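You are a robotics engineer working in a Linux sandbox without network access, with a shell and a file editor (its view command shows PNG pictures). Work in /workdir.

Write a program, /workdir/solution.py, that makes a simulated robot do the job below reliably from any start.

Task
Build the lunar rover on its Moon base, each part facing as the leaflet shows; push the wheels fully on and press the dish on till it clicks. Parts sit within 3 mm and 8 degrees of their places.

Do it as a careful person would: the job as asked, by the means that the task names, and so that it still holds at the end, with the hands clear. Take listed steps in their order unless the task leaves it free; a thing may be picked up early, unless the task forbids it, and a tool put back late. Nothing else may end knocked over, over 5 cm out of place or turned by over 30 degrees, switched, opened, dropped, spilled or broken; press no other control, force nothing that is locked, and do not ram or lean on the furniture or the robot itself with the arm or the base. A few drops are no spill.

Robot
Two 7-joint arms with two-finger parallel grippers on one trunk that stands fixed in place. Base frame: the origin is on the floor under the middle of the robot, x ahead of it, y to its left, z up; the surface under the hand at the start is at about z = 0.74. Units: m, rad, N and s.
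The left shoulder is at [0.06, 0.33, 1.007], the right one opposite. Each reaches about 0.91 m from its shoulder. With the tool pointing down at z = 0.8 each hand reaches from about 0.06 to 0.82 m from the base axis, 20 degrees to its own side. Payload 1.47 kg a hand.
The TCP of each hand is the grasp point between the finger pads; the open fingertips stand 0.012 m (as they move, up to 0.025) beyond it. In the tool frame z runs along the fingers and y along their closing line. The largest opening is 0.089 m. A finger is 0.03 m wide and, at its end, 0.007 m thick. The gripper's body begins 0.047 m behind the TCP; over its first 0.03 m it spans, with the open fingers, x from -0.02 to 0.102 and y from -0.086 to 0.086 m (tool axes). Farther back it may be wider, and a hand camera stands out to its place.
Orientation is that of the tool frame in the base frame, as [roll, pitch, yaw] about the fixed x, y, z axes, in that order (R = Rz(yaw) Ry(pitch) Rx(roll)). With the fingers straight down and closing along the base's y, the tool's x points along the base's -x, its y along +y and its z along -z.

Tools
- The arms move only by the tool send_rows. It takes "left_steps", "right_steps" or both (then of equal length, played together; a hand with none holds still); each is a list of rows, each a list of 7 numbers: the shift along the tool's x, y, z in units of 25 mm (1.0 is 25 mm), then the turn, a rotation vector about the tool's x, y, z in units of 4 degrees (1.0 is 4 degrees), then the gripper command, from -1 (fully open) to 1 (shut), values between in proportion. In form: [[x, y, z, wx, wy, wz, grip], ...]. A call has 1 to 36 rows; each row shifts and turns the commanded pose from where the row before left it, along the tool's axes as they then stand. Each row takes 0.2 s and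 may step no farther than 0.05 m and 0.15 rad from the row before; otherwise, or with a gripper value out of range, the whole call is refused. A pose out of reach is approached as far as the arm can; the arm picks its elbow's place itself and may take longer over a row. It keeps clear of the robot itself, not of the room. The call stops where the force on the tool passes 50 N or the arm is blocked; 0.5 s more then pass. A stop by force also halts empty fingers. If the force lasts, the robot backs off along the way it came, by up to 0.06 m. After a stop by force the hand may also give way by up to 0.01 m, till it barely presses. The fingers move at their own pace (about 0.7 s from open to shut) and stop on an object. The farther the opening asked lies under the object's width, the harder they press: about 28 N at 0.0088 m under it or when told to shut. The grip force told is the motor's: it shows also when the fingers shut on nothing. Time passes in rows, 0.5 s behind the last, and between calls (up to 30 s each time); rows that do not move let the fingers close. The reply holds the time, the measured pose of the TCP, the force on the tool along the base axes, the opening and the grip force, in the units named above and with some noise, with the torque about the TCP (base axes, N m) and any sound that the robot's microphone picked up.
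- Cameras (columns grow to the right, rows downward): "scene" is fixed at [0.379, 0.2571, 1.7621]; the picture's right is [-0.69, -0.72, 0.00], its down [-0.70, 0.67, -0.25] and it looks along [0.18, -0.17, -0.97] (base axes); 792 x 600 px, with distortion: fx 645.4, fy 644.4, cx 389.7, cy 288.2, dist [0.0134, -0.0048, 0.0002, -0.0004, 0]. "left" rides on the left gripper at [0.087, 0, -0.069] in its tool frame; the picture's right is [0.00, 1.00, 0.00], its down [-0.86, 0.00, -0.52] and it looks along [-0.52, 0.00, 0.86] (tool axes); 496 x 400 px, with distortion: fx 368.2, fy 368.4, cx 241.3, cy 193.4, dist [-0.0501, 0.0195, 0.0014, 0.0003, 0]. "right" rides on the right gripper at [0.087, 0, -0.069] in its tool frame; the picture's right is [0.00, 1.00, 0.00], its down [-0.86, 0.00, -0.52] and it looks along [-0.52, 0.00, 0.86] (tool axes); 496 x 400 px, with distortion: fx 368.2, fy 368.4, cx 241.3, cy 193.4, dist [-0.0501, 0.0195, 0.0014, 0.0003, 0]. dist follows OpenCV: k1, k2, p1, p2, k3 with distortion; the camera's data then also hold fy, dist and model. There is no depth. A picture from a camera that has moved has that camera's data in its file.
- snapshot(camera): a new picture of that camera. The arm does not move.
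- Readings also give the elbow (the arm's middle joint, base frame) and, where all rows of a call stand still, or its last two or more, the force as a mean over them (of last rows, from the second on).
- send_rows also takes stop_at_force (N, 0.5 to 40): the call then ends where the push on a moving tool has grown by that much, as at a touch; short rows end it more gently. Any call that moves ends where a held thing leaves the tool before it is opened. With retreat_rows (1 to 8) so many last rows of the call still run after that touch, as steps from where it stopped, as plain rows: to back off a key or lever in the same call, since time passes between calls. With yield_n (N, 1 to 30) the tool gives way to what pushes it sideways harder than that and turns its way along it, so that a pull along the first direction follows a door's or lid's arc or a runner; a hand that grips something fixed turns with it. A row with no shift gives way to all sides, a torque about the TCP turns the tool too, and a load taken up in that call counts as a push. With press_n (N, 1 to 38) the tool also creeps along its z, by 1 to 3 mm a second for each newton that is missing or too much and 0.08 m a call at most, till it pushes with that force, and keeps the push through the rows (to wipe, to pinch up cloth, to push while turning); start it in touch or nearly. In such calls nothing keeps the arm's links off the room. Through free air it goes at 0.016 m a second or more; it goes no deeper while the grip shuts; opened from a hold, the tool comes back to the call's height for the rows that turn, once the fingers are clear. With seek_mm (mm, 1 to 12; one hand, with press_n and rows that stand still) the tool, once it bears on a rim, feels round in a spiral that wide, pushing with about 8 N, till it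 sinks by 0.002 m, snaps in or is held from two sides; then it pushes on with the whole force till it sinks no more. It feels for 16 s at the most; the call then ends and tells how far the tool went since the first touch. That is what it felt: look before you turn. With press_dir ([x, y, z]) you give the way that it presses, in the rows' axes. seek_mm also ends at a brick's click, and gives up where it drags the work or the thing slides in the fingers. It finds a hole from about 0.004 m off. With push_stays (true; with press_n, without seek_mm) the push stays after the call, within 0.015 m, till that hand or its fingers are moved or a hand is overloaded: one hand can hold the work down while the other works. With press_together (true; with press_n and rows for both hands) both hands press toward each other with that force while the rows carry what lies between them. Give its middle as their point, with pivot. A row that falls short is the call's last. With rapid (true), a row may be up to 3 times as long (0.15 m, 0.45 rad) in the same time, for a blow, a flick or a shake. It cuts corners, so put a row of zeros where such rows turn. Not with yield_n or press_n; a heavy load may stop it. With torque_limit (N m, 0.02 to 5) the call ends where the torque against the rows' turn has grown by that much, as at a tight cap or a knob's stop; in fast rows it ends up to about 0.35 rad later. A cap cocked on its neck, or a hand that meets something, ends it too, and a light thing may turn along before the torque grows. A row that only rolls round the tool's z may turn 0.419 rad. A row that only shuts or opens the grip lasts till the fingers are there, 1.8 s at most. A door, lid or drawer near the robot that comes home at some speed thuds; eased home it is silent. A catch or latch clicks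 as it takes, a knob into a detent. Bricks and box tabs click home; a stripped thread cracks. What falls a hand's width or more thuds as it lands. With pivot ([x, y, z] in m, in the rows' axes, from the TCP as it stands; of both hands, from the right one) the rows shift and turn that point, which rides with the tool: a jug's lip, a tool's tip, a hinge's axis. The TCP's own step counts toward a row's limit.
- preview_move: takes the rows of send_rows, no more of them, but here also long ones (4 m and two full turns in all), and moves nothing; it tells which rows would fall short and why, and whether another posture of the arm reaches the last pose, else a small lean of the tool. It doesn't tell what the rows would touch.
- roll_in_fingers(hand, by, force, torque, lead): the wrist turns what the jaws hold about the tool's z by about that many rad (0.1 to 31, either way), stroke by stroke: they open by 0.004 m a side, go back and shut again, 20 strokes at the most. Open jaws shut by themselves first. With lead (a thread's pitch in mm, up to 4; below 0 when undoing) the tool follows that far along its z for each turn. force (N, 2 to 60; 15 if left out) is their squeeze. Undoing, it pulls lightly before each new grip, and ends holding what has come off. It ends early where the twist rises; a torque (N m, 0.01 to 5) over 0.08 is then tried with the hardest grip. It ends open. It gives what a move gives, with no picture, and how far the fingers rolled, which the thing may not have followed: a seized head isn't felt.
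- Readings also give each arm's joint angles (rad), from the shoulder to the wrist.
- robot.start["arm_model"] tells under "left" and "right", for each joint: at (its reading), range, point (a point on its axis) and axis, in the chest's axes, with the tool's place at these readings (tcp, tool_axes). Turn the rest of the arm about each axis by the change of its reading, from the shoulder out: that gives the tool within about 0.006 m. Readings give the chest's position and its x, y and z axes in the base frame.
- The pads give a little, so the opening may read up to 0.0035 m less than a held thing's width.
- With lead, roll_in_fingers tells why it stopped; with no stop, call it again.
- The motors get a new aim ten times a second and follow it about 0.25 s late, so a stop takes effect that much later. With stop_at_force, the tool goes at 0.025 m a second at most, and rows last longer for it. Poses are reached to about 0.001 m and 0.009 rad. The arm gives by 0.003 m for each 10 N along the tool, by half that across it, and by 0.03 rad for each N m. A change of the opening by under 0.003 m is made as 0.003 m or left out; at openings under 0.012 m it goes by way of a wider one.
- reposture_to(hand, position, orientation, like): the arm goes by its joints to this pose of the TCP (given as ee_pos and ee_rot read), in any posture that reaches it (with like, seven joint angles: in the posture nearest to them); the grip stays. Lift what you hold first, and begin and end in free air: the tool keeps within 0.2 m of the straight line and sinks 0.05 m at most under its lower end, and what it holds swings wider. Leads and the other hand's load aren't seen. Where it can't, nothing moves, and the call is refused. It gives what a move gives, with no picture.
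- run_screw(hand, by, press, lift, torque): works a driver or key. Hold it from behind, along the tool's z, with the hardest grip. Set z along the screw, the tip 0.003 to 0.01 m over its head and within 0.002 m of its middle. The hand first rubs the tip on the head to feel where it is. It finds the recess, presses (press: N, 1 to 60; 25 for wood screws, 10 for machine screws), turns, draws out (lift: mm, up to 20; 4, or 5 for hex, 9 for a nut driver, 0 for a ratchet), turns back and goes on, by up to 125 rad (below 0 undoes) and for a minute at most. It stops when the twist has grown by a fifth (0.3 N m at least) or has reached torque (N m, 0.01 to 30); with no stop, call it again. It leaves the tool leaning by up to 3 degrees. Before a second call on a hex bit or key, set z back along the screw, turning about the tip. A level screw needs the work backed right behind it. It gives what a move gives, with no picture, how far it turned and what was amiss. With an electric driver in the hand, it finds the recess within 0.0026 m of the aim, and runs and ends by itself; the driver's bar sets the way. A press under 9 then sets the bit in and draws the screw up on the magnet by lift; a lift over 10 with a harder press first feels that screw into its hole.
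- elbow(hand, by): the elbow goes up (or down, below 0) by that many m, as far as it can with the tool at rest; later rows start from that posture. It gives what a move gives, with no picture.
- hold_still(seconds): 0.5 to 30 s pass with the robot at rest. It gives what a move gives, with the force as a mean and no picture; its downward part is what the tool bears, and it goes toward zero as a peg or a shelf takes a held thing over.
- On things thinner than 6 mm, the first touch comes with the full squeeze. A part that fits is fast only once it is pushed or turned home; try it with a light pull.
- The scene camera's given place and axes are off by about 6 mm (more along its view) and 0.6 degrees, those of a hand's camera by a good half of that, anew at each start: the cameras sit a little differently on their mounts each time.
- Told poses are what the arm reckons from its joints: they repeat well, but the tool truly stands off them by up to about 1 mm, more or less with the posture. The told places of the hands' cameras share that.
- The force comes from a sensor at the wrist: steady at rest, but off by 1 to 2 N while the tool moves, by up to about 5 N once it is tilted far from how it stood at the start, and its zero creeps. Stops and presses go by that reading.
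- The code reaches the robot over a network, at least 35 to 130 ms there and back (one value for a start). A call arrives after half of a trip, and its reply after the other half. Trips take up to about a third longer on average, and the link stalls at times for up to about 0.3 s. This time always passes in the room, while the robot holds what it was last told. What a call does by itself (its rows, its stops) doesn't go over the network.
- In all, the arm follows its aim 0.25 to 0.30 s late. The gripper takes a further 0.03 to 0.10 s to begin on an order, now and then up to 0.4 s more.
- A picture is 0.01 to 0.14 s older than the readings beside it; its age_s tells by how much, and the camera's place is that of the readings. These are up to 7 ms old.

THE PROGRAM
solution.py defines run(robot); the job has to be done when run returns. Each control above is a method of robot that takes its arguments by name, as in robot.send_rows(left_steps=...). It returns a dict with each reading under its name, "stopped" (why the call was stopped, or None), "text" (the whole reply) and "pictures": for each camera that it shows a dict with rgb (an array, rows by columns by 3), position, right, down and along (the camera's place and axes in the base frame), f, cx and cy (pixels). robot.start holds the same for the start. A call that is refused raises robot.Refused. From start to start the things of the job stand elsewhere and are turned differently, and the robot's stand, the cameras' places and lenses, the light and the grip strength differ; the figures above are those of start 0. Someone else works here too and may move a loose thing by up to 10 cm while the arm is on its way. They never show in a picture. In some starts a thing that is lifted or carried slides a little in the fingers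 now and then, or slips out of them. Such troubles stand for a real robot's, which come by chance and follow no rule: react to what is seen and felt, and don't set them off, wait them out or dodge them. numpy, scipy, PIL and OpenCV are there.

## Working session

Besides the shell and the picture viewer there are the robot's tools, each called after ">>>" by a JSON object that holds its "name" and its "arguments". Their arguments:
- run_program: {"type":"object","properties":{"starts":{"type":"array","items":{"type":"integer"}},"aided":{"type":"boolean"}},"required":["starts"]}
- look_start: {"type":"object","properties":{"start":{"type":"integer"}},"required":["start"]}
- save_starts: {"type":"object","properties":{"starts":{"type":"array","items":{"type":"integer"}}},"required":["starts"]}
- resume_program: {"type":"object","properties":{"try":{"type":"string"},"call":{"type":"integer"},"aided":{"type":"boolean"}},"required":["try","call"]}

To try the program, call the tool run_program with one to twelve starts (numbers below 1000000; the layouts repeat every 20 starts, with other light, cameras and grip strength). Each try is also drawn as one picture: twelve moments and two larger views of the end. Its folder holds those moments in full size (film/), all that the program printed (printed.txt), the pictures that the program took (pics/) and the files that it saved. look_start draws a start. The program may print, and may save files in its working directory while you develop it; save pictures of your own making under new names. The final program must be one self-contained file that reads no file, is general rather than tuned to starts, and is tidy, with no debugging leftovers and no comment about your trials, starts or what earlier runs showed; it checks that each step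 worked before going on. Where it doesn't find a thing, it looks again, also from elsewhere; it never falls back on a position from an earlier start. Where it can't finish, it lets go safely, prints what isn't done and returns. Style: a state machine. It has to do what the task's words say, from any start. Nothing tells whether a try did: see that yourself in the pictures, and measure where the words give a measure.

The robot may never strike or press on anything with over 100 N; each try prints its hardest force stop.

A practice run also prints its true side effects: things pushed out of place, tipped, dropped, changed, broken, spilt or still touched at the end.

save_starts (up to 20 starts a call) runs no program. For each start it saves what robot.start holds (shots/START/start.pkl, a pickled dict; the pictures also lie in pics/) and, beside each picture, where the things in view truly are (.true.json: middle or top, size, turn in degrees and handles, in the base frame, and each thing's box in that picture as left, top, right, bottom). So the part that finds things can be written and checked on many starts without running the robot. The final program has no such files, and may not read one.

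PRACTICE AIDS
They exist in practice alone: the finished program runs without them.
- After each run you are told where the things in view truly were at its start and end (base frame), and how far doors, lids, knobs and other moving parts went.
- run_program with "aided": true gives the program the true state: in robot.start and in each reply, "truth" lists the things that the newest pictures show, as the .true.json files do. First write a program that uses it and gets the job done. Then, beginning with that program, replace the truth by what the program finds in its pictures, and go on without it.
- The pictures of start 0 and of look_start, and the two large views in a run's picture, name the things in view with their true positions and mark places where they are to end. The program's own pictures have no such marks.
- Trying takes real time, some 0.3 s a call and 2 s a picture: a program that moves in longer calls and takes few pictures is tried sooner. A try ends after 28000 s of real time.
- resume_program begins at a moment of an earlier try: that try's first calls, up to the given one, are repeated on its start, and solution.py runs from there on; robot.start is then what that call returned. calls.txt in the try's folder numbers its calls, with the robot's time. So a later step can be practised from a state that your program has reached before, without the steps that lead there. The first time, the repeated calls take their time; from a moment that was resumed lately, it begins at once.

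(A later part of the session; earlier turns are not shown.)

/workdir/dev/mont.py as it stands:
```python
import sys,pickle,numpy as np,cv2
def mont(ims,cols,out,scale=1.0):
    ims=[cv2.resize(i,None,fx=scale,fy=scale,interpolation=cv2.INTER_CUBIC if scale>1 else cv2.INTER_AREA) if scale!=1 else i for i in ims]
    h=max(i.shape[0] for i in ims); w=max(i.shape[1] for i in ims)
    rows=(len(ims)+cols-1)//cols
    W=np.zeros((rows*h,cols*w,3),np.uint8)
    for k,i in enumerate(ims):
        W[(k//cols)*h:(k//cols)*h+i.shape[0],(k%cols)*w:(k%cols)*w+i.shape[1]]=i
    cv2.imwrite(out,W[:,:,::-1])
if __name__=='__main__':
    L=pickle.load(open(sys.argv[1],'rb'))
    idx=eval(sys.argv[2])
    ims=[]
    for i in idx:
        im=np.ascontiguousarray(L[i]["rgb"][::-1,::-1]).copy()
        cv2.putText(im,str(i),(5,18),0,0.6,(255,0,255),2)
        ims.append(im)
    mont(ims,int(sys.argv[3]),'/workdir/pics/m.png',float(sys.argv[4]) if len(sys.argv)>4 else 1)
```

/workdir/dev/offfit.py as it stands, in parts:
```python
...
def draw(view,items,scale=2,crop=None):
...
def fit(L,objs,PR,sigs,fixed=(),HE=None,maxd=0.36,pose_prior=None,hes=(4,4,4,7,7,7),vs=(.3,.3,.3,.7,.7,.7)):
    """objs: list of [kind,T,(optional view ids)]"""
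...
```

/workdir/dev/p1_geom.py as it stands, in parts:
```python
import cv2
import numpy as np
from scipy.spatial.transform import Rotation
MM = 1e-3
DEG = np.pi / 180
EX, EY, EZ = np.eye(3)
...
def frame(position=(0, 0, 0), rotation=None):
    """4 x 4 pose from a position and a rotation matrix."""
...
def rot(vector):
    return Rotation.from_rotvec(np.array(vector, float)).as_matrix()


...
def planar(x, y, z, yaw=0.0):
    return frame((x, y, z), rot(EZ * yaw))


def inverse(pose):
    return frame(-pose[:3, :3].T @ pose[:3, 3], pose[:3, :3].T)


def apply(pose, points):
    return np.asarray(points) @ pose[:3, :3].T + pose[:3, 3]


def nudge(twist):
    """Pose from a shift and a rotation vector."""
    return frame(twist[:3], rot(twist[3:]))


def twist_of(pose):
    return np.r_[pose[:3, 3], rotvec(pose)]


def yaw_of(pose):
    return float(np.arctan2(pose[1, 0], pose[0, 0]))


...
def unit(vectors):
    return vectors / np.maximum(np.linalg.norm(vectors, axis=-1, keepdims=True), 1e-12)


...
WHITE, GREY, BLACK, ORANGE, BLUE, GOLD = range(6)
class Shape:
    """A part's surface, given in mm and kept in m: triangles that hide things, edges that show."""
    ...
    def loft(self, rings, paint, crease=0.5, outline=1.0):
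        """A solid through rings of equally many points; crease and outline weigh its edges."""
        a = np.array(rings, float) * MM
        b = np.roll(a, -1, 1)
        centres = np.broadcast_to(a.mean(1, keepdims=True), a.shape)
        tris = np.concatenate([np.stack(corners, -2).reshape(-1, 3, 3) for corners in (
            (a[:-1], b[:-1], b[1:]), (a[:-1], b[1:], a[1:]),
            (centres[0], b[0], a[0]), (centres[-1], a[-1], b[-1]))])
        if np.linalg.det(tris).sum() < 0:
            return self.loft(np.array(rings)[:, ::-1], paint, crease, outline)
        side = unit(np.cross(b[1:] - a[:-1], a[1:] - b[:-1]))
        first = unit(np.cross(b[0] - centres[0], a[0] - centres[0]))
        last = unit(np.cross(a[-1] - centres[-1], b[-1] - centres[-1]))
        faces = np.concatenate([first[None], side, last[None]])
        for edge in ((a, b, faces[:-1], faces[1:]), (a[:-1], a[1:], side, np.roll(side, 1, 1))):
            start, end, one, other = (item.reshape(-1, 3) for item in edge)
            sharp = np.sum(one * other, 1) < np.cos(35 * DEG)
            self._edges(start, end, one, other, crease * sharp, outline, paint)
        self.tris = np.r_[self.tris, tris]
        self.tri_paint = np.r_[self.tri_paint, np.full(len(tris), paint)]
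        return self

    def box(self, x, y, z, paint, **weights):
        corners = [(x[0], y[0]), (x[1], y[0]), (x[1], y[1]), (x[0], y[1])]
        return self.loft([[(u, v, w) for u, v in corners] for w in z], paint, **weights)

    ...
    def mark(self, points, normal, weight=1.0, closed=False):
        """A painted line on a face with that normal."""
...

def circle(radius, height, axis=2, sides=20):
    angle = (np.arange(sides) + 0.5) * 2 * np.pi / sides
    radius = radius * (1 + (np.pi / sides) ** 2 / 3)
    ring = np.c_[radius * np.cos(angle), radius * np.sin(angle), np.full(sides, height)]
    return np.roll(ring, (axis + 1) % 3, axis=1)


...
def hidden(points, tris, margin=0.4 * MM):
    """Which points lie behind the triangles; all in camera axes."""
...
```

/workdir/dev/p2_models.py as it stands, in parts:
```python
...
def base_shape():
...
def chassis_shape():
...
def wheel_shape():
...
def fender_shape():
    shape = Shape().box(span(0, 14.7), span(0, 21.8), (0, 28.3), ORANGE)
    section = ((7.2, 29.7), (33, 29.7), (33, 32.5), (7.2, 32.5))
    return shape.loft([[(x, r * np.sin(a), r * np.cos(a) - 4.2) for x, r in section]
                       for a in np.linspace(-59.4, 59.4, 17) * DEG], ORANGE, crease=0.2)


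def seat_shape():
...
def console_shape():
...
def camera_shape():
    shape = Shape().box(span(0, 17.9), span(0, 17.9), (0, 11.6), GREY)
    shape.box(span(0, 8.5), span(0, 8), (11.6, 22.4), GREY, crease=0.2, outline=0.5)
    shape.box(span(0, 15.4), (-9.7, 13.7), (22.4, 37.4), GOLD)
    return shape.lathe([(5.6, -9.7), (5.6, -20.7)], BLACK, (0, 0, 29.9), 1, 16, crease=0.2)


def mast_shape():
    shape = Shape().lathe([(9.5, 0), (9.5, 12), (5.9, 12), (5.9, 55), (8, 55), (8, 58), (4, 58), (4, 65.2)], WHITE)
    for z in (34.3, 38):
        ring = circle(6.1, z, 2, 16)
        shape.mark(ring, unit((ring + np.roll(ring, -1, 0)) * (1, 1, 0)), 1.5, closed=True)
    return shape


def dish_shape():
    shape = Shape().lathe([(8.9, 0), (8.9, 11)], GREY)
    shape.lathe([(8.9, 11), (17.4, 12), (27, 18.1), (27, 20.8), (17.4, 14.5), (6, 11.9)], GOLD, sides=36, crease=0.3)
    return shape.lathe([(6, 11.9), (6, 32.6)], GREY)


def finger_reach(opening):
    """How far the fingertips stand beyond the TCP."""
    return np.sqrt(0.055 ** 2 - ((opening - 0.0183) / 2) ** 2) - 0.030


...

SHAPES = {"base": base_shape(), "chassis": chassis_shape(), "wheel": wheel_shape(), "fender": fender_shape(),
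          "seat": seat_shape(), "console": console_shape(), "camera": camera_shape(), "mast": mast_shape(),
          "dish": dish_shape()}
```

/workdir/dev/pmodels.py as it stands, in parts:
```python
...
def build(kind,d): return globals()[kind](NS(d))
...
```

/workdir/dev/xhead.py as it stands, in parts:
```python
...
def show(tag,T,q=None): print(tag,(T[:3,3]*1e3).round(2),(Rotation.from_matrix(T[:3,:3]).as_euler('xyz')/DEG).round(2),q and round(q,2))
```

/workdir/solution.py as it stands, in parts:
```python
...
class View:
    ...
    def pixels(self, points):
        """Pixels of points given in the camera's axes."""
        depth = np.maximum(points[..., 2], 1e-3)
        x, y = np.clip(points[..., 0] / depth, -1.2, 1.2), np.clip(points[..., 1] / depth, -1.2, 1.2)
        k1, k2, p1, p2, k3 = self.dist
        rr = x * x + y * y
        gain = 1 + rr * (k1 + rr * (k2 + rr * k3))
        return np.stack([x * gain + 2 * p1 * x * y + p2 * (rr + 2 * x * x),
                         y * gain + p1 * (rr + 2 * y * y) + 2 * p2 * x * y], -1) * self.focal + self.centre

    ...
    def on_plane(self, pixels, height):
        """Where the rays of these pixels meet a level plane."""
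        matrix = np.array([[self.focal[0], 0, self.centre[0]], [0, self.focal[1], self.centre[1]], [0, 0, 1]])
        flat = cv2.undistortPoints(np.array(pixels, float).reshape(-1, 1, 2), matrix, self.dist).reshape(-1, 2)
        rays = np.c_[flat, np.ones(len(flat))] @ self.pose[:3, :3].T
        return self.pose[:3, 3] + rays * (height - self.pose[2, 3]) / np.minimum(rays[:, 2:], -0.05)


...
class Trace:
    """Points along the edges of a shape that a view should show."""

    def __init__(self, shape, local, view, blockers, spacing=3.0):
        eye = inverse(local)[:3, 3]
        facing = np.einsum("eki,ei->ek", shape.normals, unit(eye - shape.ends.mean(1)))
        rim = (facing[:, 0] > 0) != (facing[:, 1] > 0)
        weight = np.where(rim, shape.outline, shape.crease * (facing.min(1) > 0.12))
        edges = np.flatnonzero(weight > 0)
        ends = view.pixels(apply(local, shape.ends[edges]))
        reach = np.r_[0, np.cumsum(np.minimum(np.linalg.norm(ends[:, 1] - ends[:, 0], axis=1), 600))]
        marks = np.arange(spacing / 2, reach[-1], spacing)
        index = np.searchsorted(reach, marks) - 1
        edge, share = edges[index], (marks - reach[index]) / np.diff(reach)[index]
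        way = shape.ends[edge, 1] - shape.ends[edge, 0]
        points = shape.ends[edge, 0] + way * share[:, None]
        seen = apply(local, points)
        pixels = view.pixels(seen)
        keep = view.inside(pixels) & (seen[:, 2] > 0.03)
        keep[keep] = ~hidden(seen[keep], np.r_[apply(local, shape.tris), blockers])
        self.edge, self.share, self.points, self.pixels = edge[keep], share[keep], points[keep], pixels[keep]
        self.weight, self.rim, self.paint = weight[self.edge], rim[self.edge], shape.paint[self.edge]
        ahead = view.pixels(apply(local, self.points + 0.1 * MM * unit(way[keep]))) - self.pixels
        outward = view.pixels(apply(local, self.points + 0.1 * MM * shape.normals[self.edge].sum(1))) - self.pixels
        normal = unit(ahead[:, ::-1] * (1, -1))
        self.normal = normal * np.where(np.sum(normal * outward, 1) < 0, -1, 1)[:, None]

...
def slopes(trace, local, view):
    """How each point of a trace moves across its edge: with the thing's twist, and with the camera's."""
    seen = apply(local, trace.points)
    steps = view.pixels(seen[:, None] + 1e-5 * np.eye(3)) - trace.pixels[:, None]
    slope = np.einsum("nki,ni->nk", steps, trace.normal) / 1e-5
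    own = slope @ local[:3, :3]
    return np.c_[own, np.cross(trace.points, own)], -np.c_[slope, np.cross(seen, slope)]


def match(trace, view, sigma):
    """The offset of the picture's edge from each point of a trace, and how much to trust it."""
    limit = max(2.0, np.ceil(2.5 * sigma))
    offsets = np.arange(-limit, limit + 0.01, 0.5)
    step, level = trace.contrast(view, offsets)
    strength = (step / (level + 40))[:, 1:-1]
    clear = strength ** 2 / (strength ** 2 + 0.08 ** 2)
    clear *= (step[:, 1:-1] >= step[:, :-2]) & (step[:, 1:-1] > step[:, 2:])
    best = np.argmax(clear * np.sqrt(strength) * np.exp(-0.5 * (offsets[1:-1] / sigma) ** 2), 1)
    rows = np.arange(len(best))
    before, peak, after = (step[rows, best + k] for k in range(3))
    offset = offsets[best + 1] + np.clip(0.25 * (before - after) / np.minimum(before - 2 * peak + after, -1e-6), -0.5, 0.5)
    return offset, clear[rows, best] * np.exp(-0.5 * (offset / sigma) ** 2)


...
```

View /workdir/pics/m.png

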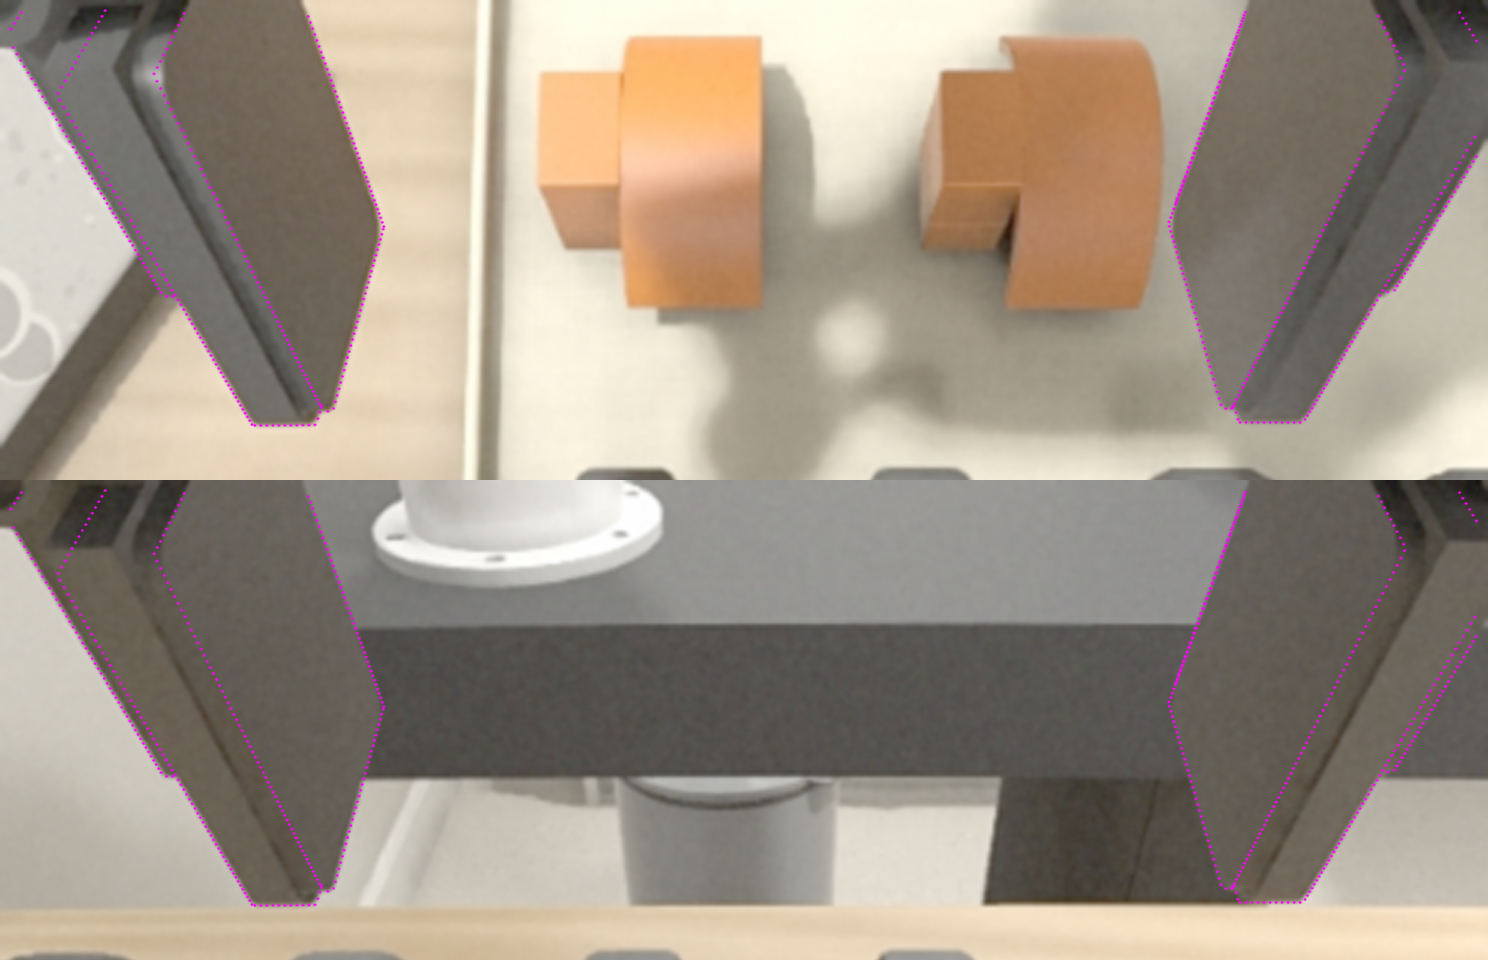

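```bash
cd /workdir/dev; cat > fitfing.py <<'E'
from offfit import *
import pmodels
exec(open('p2_models.py').read())
MOUNT=frame([0.087,0,-0.069],rot(-EY*np.arctan2(.5166,.8563))@np.array([[0,1,0],[-1,0,0],[0,0,1.]]).T)
PR,objs,poses,HE,V=pickle.load(open('fitall.pkl','rb'))
L2=pickle.load(open('c12.pkl','rb')); L3=pickle.load(open('../runs/004_start12/log.pkl','rb'))[:9]
def finger(p):
    s=Shape()
    s.mark([(-p.pw,p.y0,-28),(-p.pw,p.y0,p.ptip),(p.pw,p.y0,p.ptip)],-EY)
    s.mark([(p.hw,p.y1,p.tip),(p.hw,p.y2,p.tip),(p.hw,p.y2,-12)],EX)
    return s
pmodels.finger=finger
for hands in (['left'],['right'],['left','right']):
  LF=[];fo=[]
  for p in L3[:7]+L2:
    p=dict(p); h=p['cam']; C=MOUNT@nudge(HE[h]); p['position']=C[:3,3]; p['right'],p['down'],p['along']=C[:3,:3].T; p['fingers']=False; p['he']=np.zeros(6)
    w=p['reading'][h+'_opening']
    if w<0.085 or h not in hands or sum(q['cam']==h for q in LF)>19: continue
    for s in (1,-1): 
        fo.append(['finger',frame([0,s*w/2,finger_reach(w)],np.diag([1,s,1.])),{len(LF)}])
    LF.append(p)
  PF={'finger':dict(pw=15.,y0=0.,ptip=-1.5,hw=16.,y1=2.,y2=7.3,tip=-2.)}
  import offfit
  offfit.twist_of=lambda T:np.r_[T[:3,3],0,0,0]
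  views,HF,V=fit(LF,fo,PF,[4,3,2,1.5,1.2,1,1,.8],pose_prior=lambda i,o:[.001]*6,hes=[.15,.15,.15,.3,.3,.3],vs=[.001]*6)
  print(hands,len(LF),' '.join(f'{a}={b:.2f}' for a,b in PF['finger'].items()))
ims=[]
for i in (0,len(LF)-1):
    v=views[i]; v.rgb=255*(v.rgb/255)**.5
    ims.append(draw(v,[(build('finger',PF['finger']),o[1]) for o in fo if i in o[2]],3)[:480])
mont(ims,1,'/workdir/pics/m.png')
E
python3 fitfing.py | grep -v "^sig [1-4]"
```

```text
sig 0.8 inl 0.91 rms 0.21 {'left': array([-0. ,  0. , -0. ,  0. ,  0.1,  0.5])} [0. 0. 0. 0. 0. 0.]
['left'] 20 pw=13.95 y0=-0.08 ptip=-1.35 hw=15.48 y1=2.00 y2=7.58 tip=-1.37
sig 0.8 inl 0.87 rms 0.21 {'right': array([-0. ,  0. ,  0. ,  0. , -0.1,  0.2])} [0. 0. 0. 0. 0. 0.]
['right'] 20 pw=14.90 y0=0.36 ptip=-0.96 hw=16.12 y1=2.00 y2=7.18 tip=-2.44
sig 0.8 inl 0.90 rms 0.21 {'right': array([-0. , -0.1,  0.2,  0.1, -0.1,  0.1]), 'left': array([-0. ,  0.1, -0.2, -0. ,  0.2,  0.5])} [0. 0. 0. 0. 0. 0.]
['left', 'right'] 40 pw=14.32 y0=0.10 ptip=-1.25 hw=15.41 y1=2.00 y2=7.66 tip=-1.46
```

```bash
cd /workdir/dev; df -h /workdir | tail -1; python3 - <<'E'
import re
s=open('p1_geom.py').read()
s=s.replace('''def apply(pose, points):''','''def shifted(pose, shift):
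    return frame(pose[:3, 3] + shift, pose[:3, :3])


def apply(pose, points):''')
s=s.replace('''def circle(radius''','''    def add(self, other, pose):
        """Takes in another shape that stands at this pose."""
        self.tris = np.r_[self.tris, apply(pose, other.tris)]
        self.ends = np.r_[self.ends, apply(pose, other.ends)]
        self.normals = np.r_[self.normals, other.normals @ pose[:3, :3].T]
        for name in ("tri_paint", "crease", "outline", "paint"):
            setattr(self, name, np.r_[getattr(self, name), getattr(other, name)])
        return self

    def scatter(self, count):
        """Points spread evenly over the surface, and the triangle of each."""
        sides = self.tris[:, 1:] - self.tris[:, :1]
        area = np.cumsum(np.linalg.norm(np.cross(sides[:, 0], sides[:, 1]), axis=1))
        index = np.searchsorted(area, (np.arange(count) + 0.5) / count * area[-1])
        shares = np.arange(count)[:, None] * (0.7548777, 0.5698403) % 1
        shares = np.where(shares.sum(1, keepdims=True) > 1, 1 - shares, shares)
        return self.tris[index, 0] + np.einsum("nk,nki->ni", shares, sides[index]), index

    @cached_property
    def cloud(self):
        """Points on the faces and edges, about 3 mm apart."""
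        along = np.linspace(self.ends[:, 0], self.ends[:, 1], 60).reshape(-1, 3)
        points = np.r_[along, self.scatter(12000)[0]]
        return points[np.unique(np.round(points / (3 * MM)), axis=0, return_index=True)[1]]

    @cached_property
    def middle(self):
        return (self.cloud.min(0) + self.cloud.max(0)) / 2


def circle(radius''')
s=s.replace('''        return self


    def add''','''        return self

    def add''')
s=s.replace('import cv2\n','from dataclasses import dataclass\nfrom functools import cached_property, lru_cache\n\nimport cv2\n')
open('p1_geom.py','w').write(s)

s=open('p2_models.py').read()
s=s[:s.index('def finger_reach')]+'''SHAPES = {"base": base_shape(), "chassis": chassis_shape(), "wheel": wheel_shape(), "fender": fender_shape(),
          "seat": seat_shape(), "console": console_shape(), "camera": camera_shape(), "mast": mast_shape(),
          "dish": dish_shape()}
TABLE = 0.740
FLOORS = (TABLE, TABLE + 4 * MM)  # the table's top and the trays' floor


@dataclass(eq=False)
class Thing:
    kind: str
    pose: np.ndarray

    @property
    def shape(self):
        return SHAPES[self.kind]

    @property
    def cloud(self):
        return apply(self.pose, self.shape.cloud)

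    @property
    def middle(self):
        return apply(self.pose, self.shape.middle)


@dataclass(eq=False)
class Place:
    """Where a part belongs on its host, the way that it goes on there, and how far."""
    kind: str
    host: str
    pose: np.ndarray
    way: np.ndarray
    depth: float
    part: Thing = None


def leaflet():
    """The places in the leaflet's order."""
    def stud(kind, x, y, yaw=0.0):
        return Place(kind, "chassis", planar(x * MM, y * MM, 33.7 * MM, yaw), -EZ, 10.4 * MM)

    corners = [(side, y) for side in (-1, 1) for y in (-68, 68)]
    return [Place("chassis", "base", frame(EZ * 15.5 * MM), -EZ, 16 * MM),
            *(Place("wheel", "chassis", frame(np.array([54.5 * side, y, 30]) * MM), -side * EX, 20.4 * MM)
              for side, y in corners),
            *(stud("fender", 33 * side, y, np.pi * (side < 0)) for side, y in corners),
            stud("seat", -21, 22), stud("seat", 21, 22), stud("console", 0, -20),
            stud("camera", 24, -103), stud("mast", -24, -103),
            Place("dish", "mast", frame(EZ * 58 * MM), -EZ, 7.2 * MM)]


# ---------------------------------------------------------------- the hand

OPEN = 0.0887
DOWN = np.diag([-1.0, 1.0, -1.0])
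CAMERA_PITCH = 31.1 * DEG
MOUNT = frame((0.087, 0, -0.069), rot(-EY * CAMERA_PITCH) @ rot(EZ * np.pi / 2))


def finger_reach(opening):
    """How far the fingertips stand beyond the TCP."""
    return np.sqrt(0.055 ** 2 - ((opening - 0.0183) / 2) ** 2) - 0.031


def fingers_shape(opening):
    """Both fingers in the tool's axes, a little larger than they are."""
    tip, inner = finger_reach(opening) / MM, opening / 2 / MM
    shape = Shape()
    for side in (-1, 1):
        shape.box((-16.5, 16.5), (side * (inner - 0.4), side * (inner + 8.5)), (tip - 42, tip + 1), BLACK)
        shape.box((-11, 11), (side * (inner + 1), side * (inner + 18)), (tip - 75, tip - 9), BLACK)
    return shape


def finger_marks(opening):
    """The fingers' edges that the hand's camera sees against the room."""
    tip, inner = finger_reach(opening) / MM - 0.35, opening / 2 / MM
    shape = Shape()
    for side in (-1, 1):
        pad, joint, back = (side * (inner + y) for y in (0.1, 2, 7.66))
        shape.mark([(-14.3, pad, tip - 27), (-14.3, pad, tip + 0.1), (14.3, pad, tip + 0.1)], -side * EY)
        shape.mark([(15.4, joint, tip - 0.1), (15.4, back, tip - 0.1), (15.4, back, tip - 11)], EX)
    return shape
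'''
open('p2_models.py','w').write(s)
E
cat > p3_view.py <<'E'
# ---------------------------------------------------------------- pictures

class View:
    """A hand camera's picture, with its lens and the pose of the tool that carried it."""

    def __init__(self, picture, position, opening, eye):
        self.rgb = cv2.GaussianBlur(np.asarray(picture["rgb"], np.float32), (0, 0), 0.6)
        self.size = np.array(self.rgb.shape[1::-1])
        self.focal = np.array([picture["f"], picture.get("fy", picture["f"])], float)
        self.centre = np.array([picture["cx"], picture["cy"]], float)
        self.dist = np.array(picture.get("dist", np.zeros(5)), float)
        axes = Rotation.from_matrix(np.array([picture["right"], picture["down"], picture["along"]], float).T)
        self.tool = frame(position, axes.as_matrix() @ MOUNT[:3, :3].T)
        self.opening, self.eye = opening, eye

    @property
    def pose(self):
        return self.tool @ MOUNT @ self.eye

    def blockers(self, things=()):
        """The triangles of the fingers and of these things, in the camera's axes."""
        to_camera = inverse(self.pose)
        return np.concatenate([apply(to_camera @ self.tool, fingers_shape(self.opening).tris)]
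                              + [apply(to_camera @ thing.pose, thing.shape.tris) for thing in things])

    def pixels(self, points):
        """Pixels of points given in the camera's axes."""
        depth = np.maximum(points[..., 2], 1e-3)
        x, y = np.clip(points[..., 0] / depth, -1.2, 1.2), np.clip(points[..., 1] / depth, -1.2, 1.2)
        k1, k2, p1, p2, k3 = self.dist
        rr = x * x + y * y
        gain = 1 + rr * (k1 + rr * (k2 + rr * k3))
        return np.stack([x * gain + 2 * p1 * x * y + p2 * (rr + 2 * x * x),
                         y * gain + p1 * (rr + 2 * y * y) + 2 * p2 * x * y], -1) * self.focal + self.centre

    def project(self, points):
        return self.pixels(apply(inverse(self.pose), points))

    def inside(self, pixels, border=3):
        return np.all((pixels >= border) & (pixels <= self.size - 1 - border), -1)

    def on_plane(self, pixels, height):
        """Where the rays of these pixels meet a level plane."""
        matrix = np.array([[self.focal[0], 0, self.centre[0]], [0, self.focal[1], self.centre[1]], [0, 0, 1]])
        flat = cv2.undistortPoints(np.array(pixels, float).reshape(-1, 1, 2), matrix, self.dist).reshape(-1, 2)
        pose = self.pose
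        rays = np.c_[flat, np.ones(len(flat))] @ pose[:3, :3].T
        return pose[:3, 3] + rays * (height - pose[2, 3]) / np.minimum(rays[:, 2:], -0.05)

    @cached_property
    def edges(self):
        """For eight directions, how clearly each pixel lies on or next to an edge across that direction."""
        gx, gy = (cv2.Sobel(self.rgb, -1, k, 1 - k, scale=1 / 8) for k in (1, 0))
        xx, xy, yy = (np.sum(a * b, 2) for a, b in ((gx, gx), (gx, gy), (gy, gy)))
        energy, heading = xx + yy, np.arctan2(2 * xy, xx - yy)
        clear = energy / (energy + (0.06 * (self.rgb.mean(2) + 40)) ** 2)
        maps = [clear * np.maximum(np.cos(heading - k * np.pi / 4), 0) ** 2 for k in range(8)]
        return np.array([cv2.GaussianBlur(item.astype(np.float32), (0, 0), 0.8) for item in maps])


def lookup(image, pixels):
    pixels = pixels.astype(np.float32)
    return cv2.remap(image, pixels[..., 0], pixels[..., 1], cv2.INTER_LINEAR, borderMode=cv2.BORDER_REPLICATE)


class Trace:
    """Points along the edges of a shape that a view should show."""

    def __init__(self, shape, local, view, blockers, spacing=3.0):
        eye = inverse(local)[:3, 3]
        facing = np.einsum("eki,ei->ek", shape.normals, unit(eye - shape.ends.mean(1)))
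        rim = (facing[:, 0] > 0) != (facing[:, 1] > 0)
        weight = np.where(rim, shape.outline, shape.crease * (facing.min(1) > 0.12))
        edges = np.flatnonzero(weight > 0)
        ends = view.pixels(apply(local, shape.ends[edges]))
        reach = np.r_[0, np.cumsum(np.minimum(np.linalg.norm(ends[:, 1] - ends[:, 0], axis=1), 600))]
        marks = np.arange(spacing / 2, reach[-1], spacing)
        index = np.searchsorted(reach, marks) - 1
        edge, share = edges[index], (marks - reach[index]) / np.diff(reach)[index]
        way = shape.ends[edge, 1] - shape.ends[edge, 0]
        points = shape.ends[edge, 0] + way * share[:, None]
        seen = apply(local, points)
        pixels = view.pixels(seen)
        keep = view.inside(pixels) & (seen[:, 2] > 0.03)
        keep[keep] = ~hidden(seen[keep], np.r_[apply(local, shape.tris), blockers])
        self.points, self.pixels, self.weight = points[keep], pixels[keep], weight[edge[keep]]
        ahead = view.pixels(apply(local, self.points + 0.1 * MM * unit(way[keep]))) - self.pixels
        self.normal = unit(ahead[:, ::-1] * (1, -1))

    def contrast(self, view, offsets):
        """The picture's step and brightness at each offset (pixels, half a pixel apart) across each point."""
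        offsets = np.r_[offsets[0] - 1, offsets[0] - 0.5, offsets, offsets[-1] + 0.5, offsets[-1] + 1]
        across = self.pixels[:, None] + offsets[None, :, None] * self.normal[:, None]
        along = self.normal[:, None, ::-1] * (1, -1)
        colour = sum(lookup(view.rgb, across + k * along) for k in (-1.2, 0, 1.2)) / 3
        step = colour[:, 3:-1] - colour[:, 1:-3]
        return np.linalg.norm(step, axis=2), (colour[:, 4:] + colour[:, :-4]).mean(2) / 2
E
cat > p4_fit.py <<'E'
# ---------------------------------------------------------------- fitting shapes to pictures

def slopes(trace, local, view):
    """How far each point of a trace moves across its edge with each of the shape's six motions."""
    steps = view.pixels(apply(local, trace.points)[:, None] + 1e-5 * np.eye(3)) - trace.pixels[:, None]
    slope = np.einsum("nki,ni->nk", steps, trace.normal) / 1e-5 @ local[:3, :3]
    return np.c_[slope, np.cross(trace.points, slope)]


def match(trace, view, sigma):
    """The offset of the picture's edge from each point of a trace, and how much to trust it."""
    limit = max(2.0, np.ceil(2.5 * sigma))
    offsets = np.arange(-limit, limit + 0.01, 0.5)
    step, level = trace.contrast(view, offsets)
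    strength = (step / (level + 40))[:, 1:-1]
    clear = strength ** 2 / (strength ** 2 + 0.08 ** 2)
    clear *= (step[:, 1:-1] >= step[:, :-2]) & (step[:, 1:-1] > step[:, 2:])
    best = np.argmax(clear * np.sqrt(strength) * np.exp(-0.5 * (offsets[1:-1] / sigma) ** 2), 1)
    rows = np.arange(len(best))
    before, peak, after = (step[rows, best + k] for k in range(3))
    vertex = 0.25 * (before - after) / np.minimum(before - 2 * peak + after, -1e-6)
    offset = offsets[best + 1] + np.clip(vertex, -0.5, 0.5)
    return offset, clear[rows, best] * np.exp(-0.5 * (offset / sigma) ** 2)


def refine(shape, pose, views, slack, others=(), prior=None, sigmas=(3, 2, 1.5, 1, 0.8)):
    """Fits a shape's pose to the views' edges; slack is how far it may go (mm and degrees, own axes).

    Gives the pose and its support: the share of the shape's edges that the pictures bear out.
    """
    stiffness = np.diag(1 / (np.array(slack, float) * np.repeat((MM, DEG), 3)) ** 2)
    blockers = [view.blockers(others) if others is not None else np.zeros((0, 3, 3)) for view in views]
    to_prior, support = inverse(pose if prior is None else prior), 0.0
    for sigma in sigmas:
        normal, pull = stiffness.copy(), -stiffness @ twist_of(to_prior @ pose)
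        found = expected = 0.0
        for view, blocker in zip(views, blockers):
            local = inverse(view.pose) @ pose
            trace = Trace(shape, local, view, blocker)
            if len(trace.points) < 8:
                continue
            offset, trust = match(trace, view, sigma)
            slope = slopes(trace, local, view)
            weighted = slope.T * (trust * trace.weight) / max(sigma, 1.0) ** 2
            normal += weighted @ slope
            pull += weighted @ offset
            found += trust @ trace.weight
            expected += trace.weight.sum()
        pose = pose @ nudge(np.linalg.solve(normal, pull))
        support = found / (expected + 5)
    return pose, support


def shift_scores(maps, layers, pixels, weight, reach):
    """The weighted sum of maps[layer] over the pixels, for each shift of them all by up to reach."""
    steps = np.arange(-reach, reach + 1)
    x, y = (np.clip(np.rint(pixels[:, k, None]).astype(int) + steps, 0, maps.shape[2 - k] - 1) for k in (0, 1))
    return np.tensordot(weight, maps[layers[:, None, None], y[:, :, None], x[:, None, :]], 1)


def edge_scores(trace, view, reach):
    layers = np.rint(np.arctan2(trace.normal[:, 1], trace.normal[:, 0]) * 8 / np.pi).astype(int) % 8
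    return shift_scores(view.edges, layers, trace.pixels, trace.weight / (trace.weight.sum() + 5), reach)


def best_shift(scores):
    row, column = np.unravel_index(np.argmax(scores), scores.shape)
    return scores[row, column], np.array([column, row]) - len(scores) // 2


def slide(pose, point, view, shift, normal=EZ):
    """Moves a pose within a plane so that this point of it goes by that many pixels in the view."""
    basis = np.linalg.svd(normal[None])[2][1:]
    pixel = view.project(point)
    slope = (view.project(point + MM * basis) - pixel) / MM
    return shifted(pose, np.linalg.lstsq(slope.T, shift, rcond=None)[0] @ basis)


def locate(shape, pose, view, slack, others=(), reach=20, turns=(0,), axis=EZ):
    """Finds a shape near a pose: tries turns about the axis and shifts across it, then refines the best."""
    blockers, to_camera, trials = view.blockers(others), inverse(view.pose), []
    for angle in turns:
        turned = frame(pose[:3, 3], rot(axis * angle * DEG) @ pose[:3, :3])
        trace = Trace(shape, to_camera @ turned, view, blockers, 4)
        if len(trace.points) >= 8:
            score, shift = best_shift(edge_scores(trace, view, reach))
            trials.append((score, slide(turned, apply(turned, trace.points.mean(0)), view, shift, axis)))
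    starts = [pose] + [start for _, start in sorted(trials, key=lambda trial: -trial[0])[:1]]
    return max((refine(shape, start, [view], slack, others) for start in starts), key=lambda fit: fit[1])


def calibrate(views):
    """How the camera truly sits on its mount, from the open fingers in these views; None if they don't show."""
    view = copy(views[0])
    view.rgb, view.tool, view.eye = np.max([item.rgb for item in views], 0), inverse(MOUNT), np.eye(4)
    marks = Shape().add(finger_marks(np.mean([item.opening for item in views])), view.tool)
    slack, nominal = (3, 3, 3, 0.3, 0.3, 0.3), np.eye(4)
    starts = [frame((x * MM, y * MM, 0)) for x in (-4, 0, 4) for y in (-4, 0, 4)]
    pose, support = max((refine(marks, start, [view], slack, None, nominal, (9, 6, 4, 3, 2, 1.5, 1, 1))
                         for start in starts), key=lambda fit: fit[1])
    return inverse(pose) if support > 0.5 else None
E
sed -i 's/^from dataclasses import dataclass/from copy import copy\nfrom dataclasses import dataclass/' p1_geom.py
cat > lib.py <<'E'
import pickle,json,glob,sys,os,time
_here=os.path.dirname(os.path.abspath(__file__))
for _f in sorted(glob.glob(_here+'/p[0-9]_*.py')): exec(compile(open(_f).read(),_f,'exec'))
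np.set_printoptions(suppress=True,linewidth=200)
def start(s): return pickle.load(open(f'/workdir/shots/{s}/start.pkl','rb'))
def from_truth(o):
    k=[k for k in ('base','chassis','wheel','fender','seat','console','camera','mast','dish') if k in o['name']]
    if not k: return None
    k=k[0]; c=o['centre']; z=o['foot_top_z'][0]
    if k=='wheel': return Thing(k,planar(c[0],c[1],z+.0267,o['yaw']*DEG))
    off={'chassis':(0,7.5,0),'fender':(-12.8,0,0),'camera':(0,3.6,0)}.get(k,(0,0,0))
    return Thing(k,planar(c[0],c[1],z,o.get('yaw',0)*DEG)@frame(np.array(off)*MM))
def truth(s):
    seen={}
    for f in glob.glob(f'/workdir/shots/{s}/pics/*.true.json'):
        for o in json.load(open(f))['things']: seen[(o['name'],tuple(o['centre']))]=o
    out=[t for t in map(from_truth,seen.values()) if t]
    f=[t for t in out if t.kind=='fender']; fy=np.median([yaw_of(t.pose) for t in f])
    for t in out:
        if t.kind=='wheel': t.pose=planar(*t.pose[:3,3],fy)
    return out
def draw(view,things,scale=2,crop=None,gamma=1):
    im=cv2.resize((255*(np.clip(view.rgb,0,255)/255)**gamma).astype(np.uint8),None,fx=scale,fy=scale,interpolation=cv2.INTER_CUBIC)
    inv=inverse(view.pose)
    for t in things:
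        tr=Trace(t.shape,inv@t.pose,view,view.blockers([q for q in things if q is not t]),6/scale)
        for u in (tr.pixels+.5)*scale-.5: cv2.circle(im,(int(u[0]*16),int(u[1]*16)),12,(255,0,255),-1,cv2.LINE_AA,4)
    return np.ascontiguousarray(im[::-1,::-1])
def mont(ims,cols,name='/workdir/pics/m.png'):
    h=max(i.shape[0] for i in ims); w=max(i.shape[1] for i in ims)
    ims=[np.pad(i,((0,h-i.shape[0]),(0,w-i.shape[1]),(0,0))) for i in ims]; ims+=[np.zeros_like(ims[0])]*(-len(ims)%cols)
    cv2.imwrite(name,np.vstack([np.hstack(ims[i:i+cols]) for i in range(0,len(ims),cols)])[...,::-1])
E
cat > t_cal.py <<'E'
from lib import *
print(MOUNT.round(3))
for s in range(20):
    d=start(s); out=[]
    for h in ('left','right'):
        v=View(d['pictures'][h],d[h+'_ee_pos'],d[h+'_opening'],np.eye(4)); t=time.time()
        e=calibrate([v]); out.append(None if e is None else (twist_of(e)*1e3).round(1))
    print(s,*out,round(time.time()-t,2))
for k,s in SHAPES.items(): print(k,len(s.cloud),(s.middle*1e3).round(1))
E
python3 t_cal.py
```

```text
/dev/vda        252G  1.6G   80G   2% /
[[ 0.    -0.856 -0.517  0.087]
 [ 1.     0.     0.     0.   ]
 [ 0.    -0.517  0.856 -0.069]
 [ 0.     0.     0.     1.   ]]
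0 [-0.5  1.1  6.5  0.3  3.9  0.4] [ 2.6  0.8  5.5 -0.6  2.   0.7] 0.08
1 [-3.  -0.3 -3.   1.4  2.8  1.3] [-0.2 -1.4 -1.5  1.4  1.  -4.4] 0.09
2 [ 2.2  0.5 -0.6 -0.1  3.  -1.5] [ 1.3 -1.9  4.1  1.3  0.7 -0.7] 0.08
3 [1.3 3.1 2.8 1.4 2.7 4.7] [-1.7  2.1 -0.8 -1.4 -1.8 -0.8] 0.08
4 [ 0.5 -0.7  3.1  0.9  2.  -2.1] [ 1.2  3.4 -2.6 -0.7 -0.5  0.7] 0.09
5 [-0.1 -1.2 -5.3  1.   3.1  2.9] [-0.7 -0.9  4.9  3.1 -1.4 -4. ] 0.08
6 [ 4.9  1.5 -3.6  0.1  1.5 -1.4] [-0.  -3.7  3.9  3.7 -4.3 -1.2] 0.09
7 [ 4.3 -2.8  2.3  2.4 -0.1  0.2] [-4.3 -0.2 -0.5 -0.4 -2.7 -2.2] 0.08
8 [-3.   2.7 -5.3 -2.6  1.3 -4.5] [-2.  -0.6 -1.5  2.   1.5  6.9] 0.09
9 [-1.5  0.4  1.1 -0.7  0.6  2.4] [-0.2  3.5  1.3  2.9 -1.2  1.2] 0.08
10 [-3.2  2.9 -1.5 -1.6 -0.2 -0.3] [ 0.6  0.8  1.1 -1.5 -1.3  6.3] 0.08
11 [ 0.3 -2.  -8.5  0.3 -1.2 -1.1] [-2.1  1.2 -2.   0.5  0.3  4.9] 0.08
12 [ 2.2 -2.1  2.2  0.3  3.  -4.7] [ 1.2  0.7 -3.  -1.7  3.3  2.7] 0.08
13 [ 0.3  0.6 -5.   1.  -1.2 -4. ] [-0.4 -2.1  1.5  2.2 -0.9 -0.3] 0.08
14 [ 2.6  2.5 -0.8  2.1 -0.1 -4.7] [ 3.4  2.   3.5 -0.2  2.   3.8] 0.08
15 [-2.  -3.7 -8.2  1.5  2.6  3.2] [ 0.7 -2.7  1.6  0.9 -0.4  3.2] 0.08
16 [-3.8  2.2  2.8 -1.   0.7  1.7] [ 1.1 -0.1  2.1 -0.1  1.9 -7.5] 0.08
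17 [-0.1 -2.7 -1.6  1.8  1.9  3.5] [-2.2  2.3 -6.   1.1 -1.7 -5. ] 0.08
18 [-0.6  1.8  0.3  0.5  0.5  3.1] [-0.2  1.5 -1.  -1.7 -0.4 -2.1] 0.08
19 [ 3.7  2.8  6.7  1.9 -1.2 -5.3] [-2.3 -2.5  0.4  1.   3.7  2.3] 0.07
base 8641 [ 0.   0.  15.6]
chassis 6086 [ 0.  -7.5 26. ]
wheel 1101 [0. 0. 0.]
fender 722 [12.8  0.  14.2]
seat 888 [ 0.   0.3 22.5]
console 573 [ 0.   0.  20.5]
camera 493 [ 0.  -3.5 18.7]
mast 458 [ 0.   0.  32.6]
dish 858 [ 0.   0.  16.3]
```

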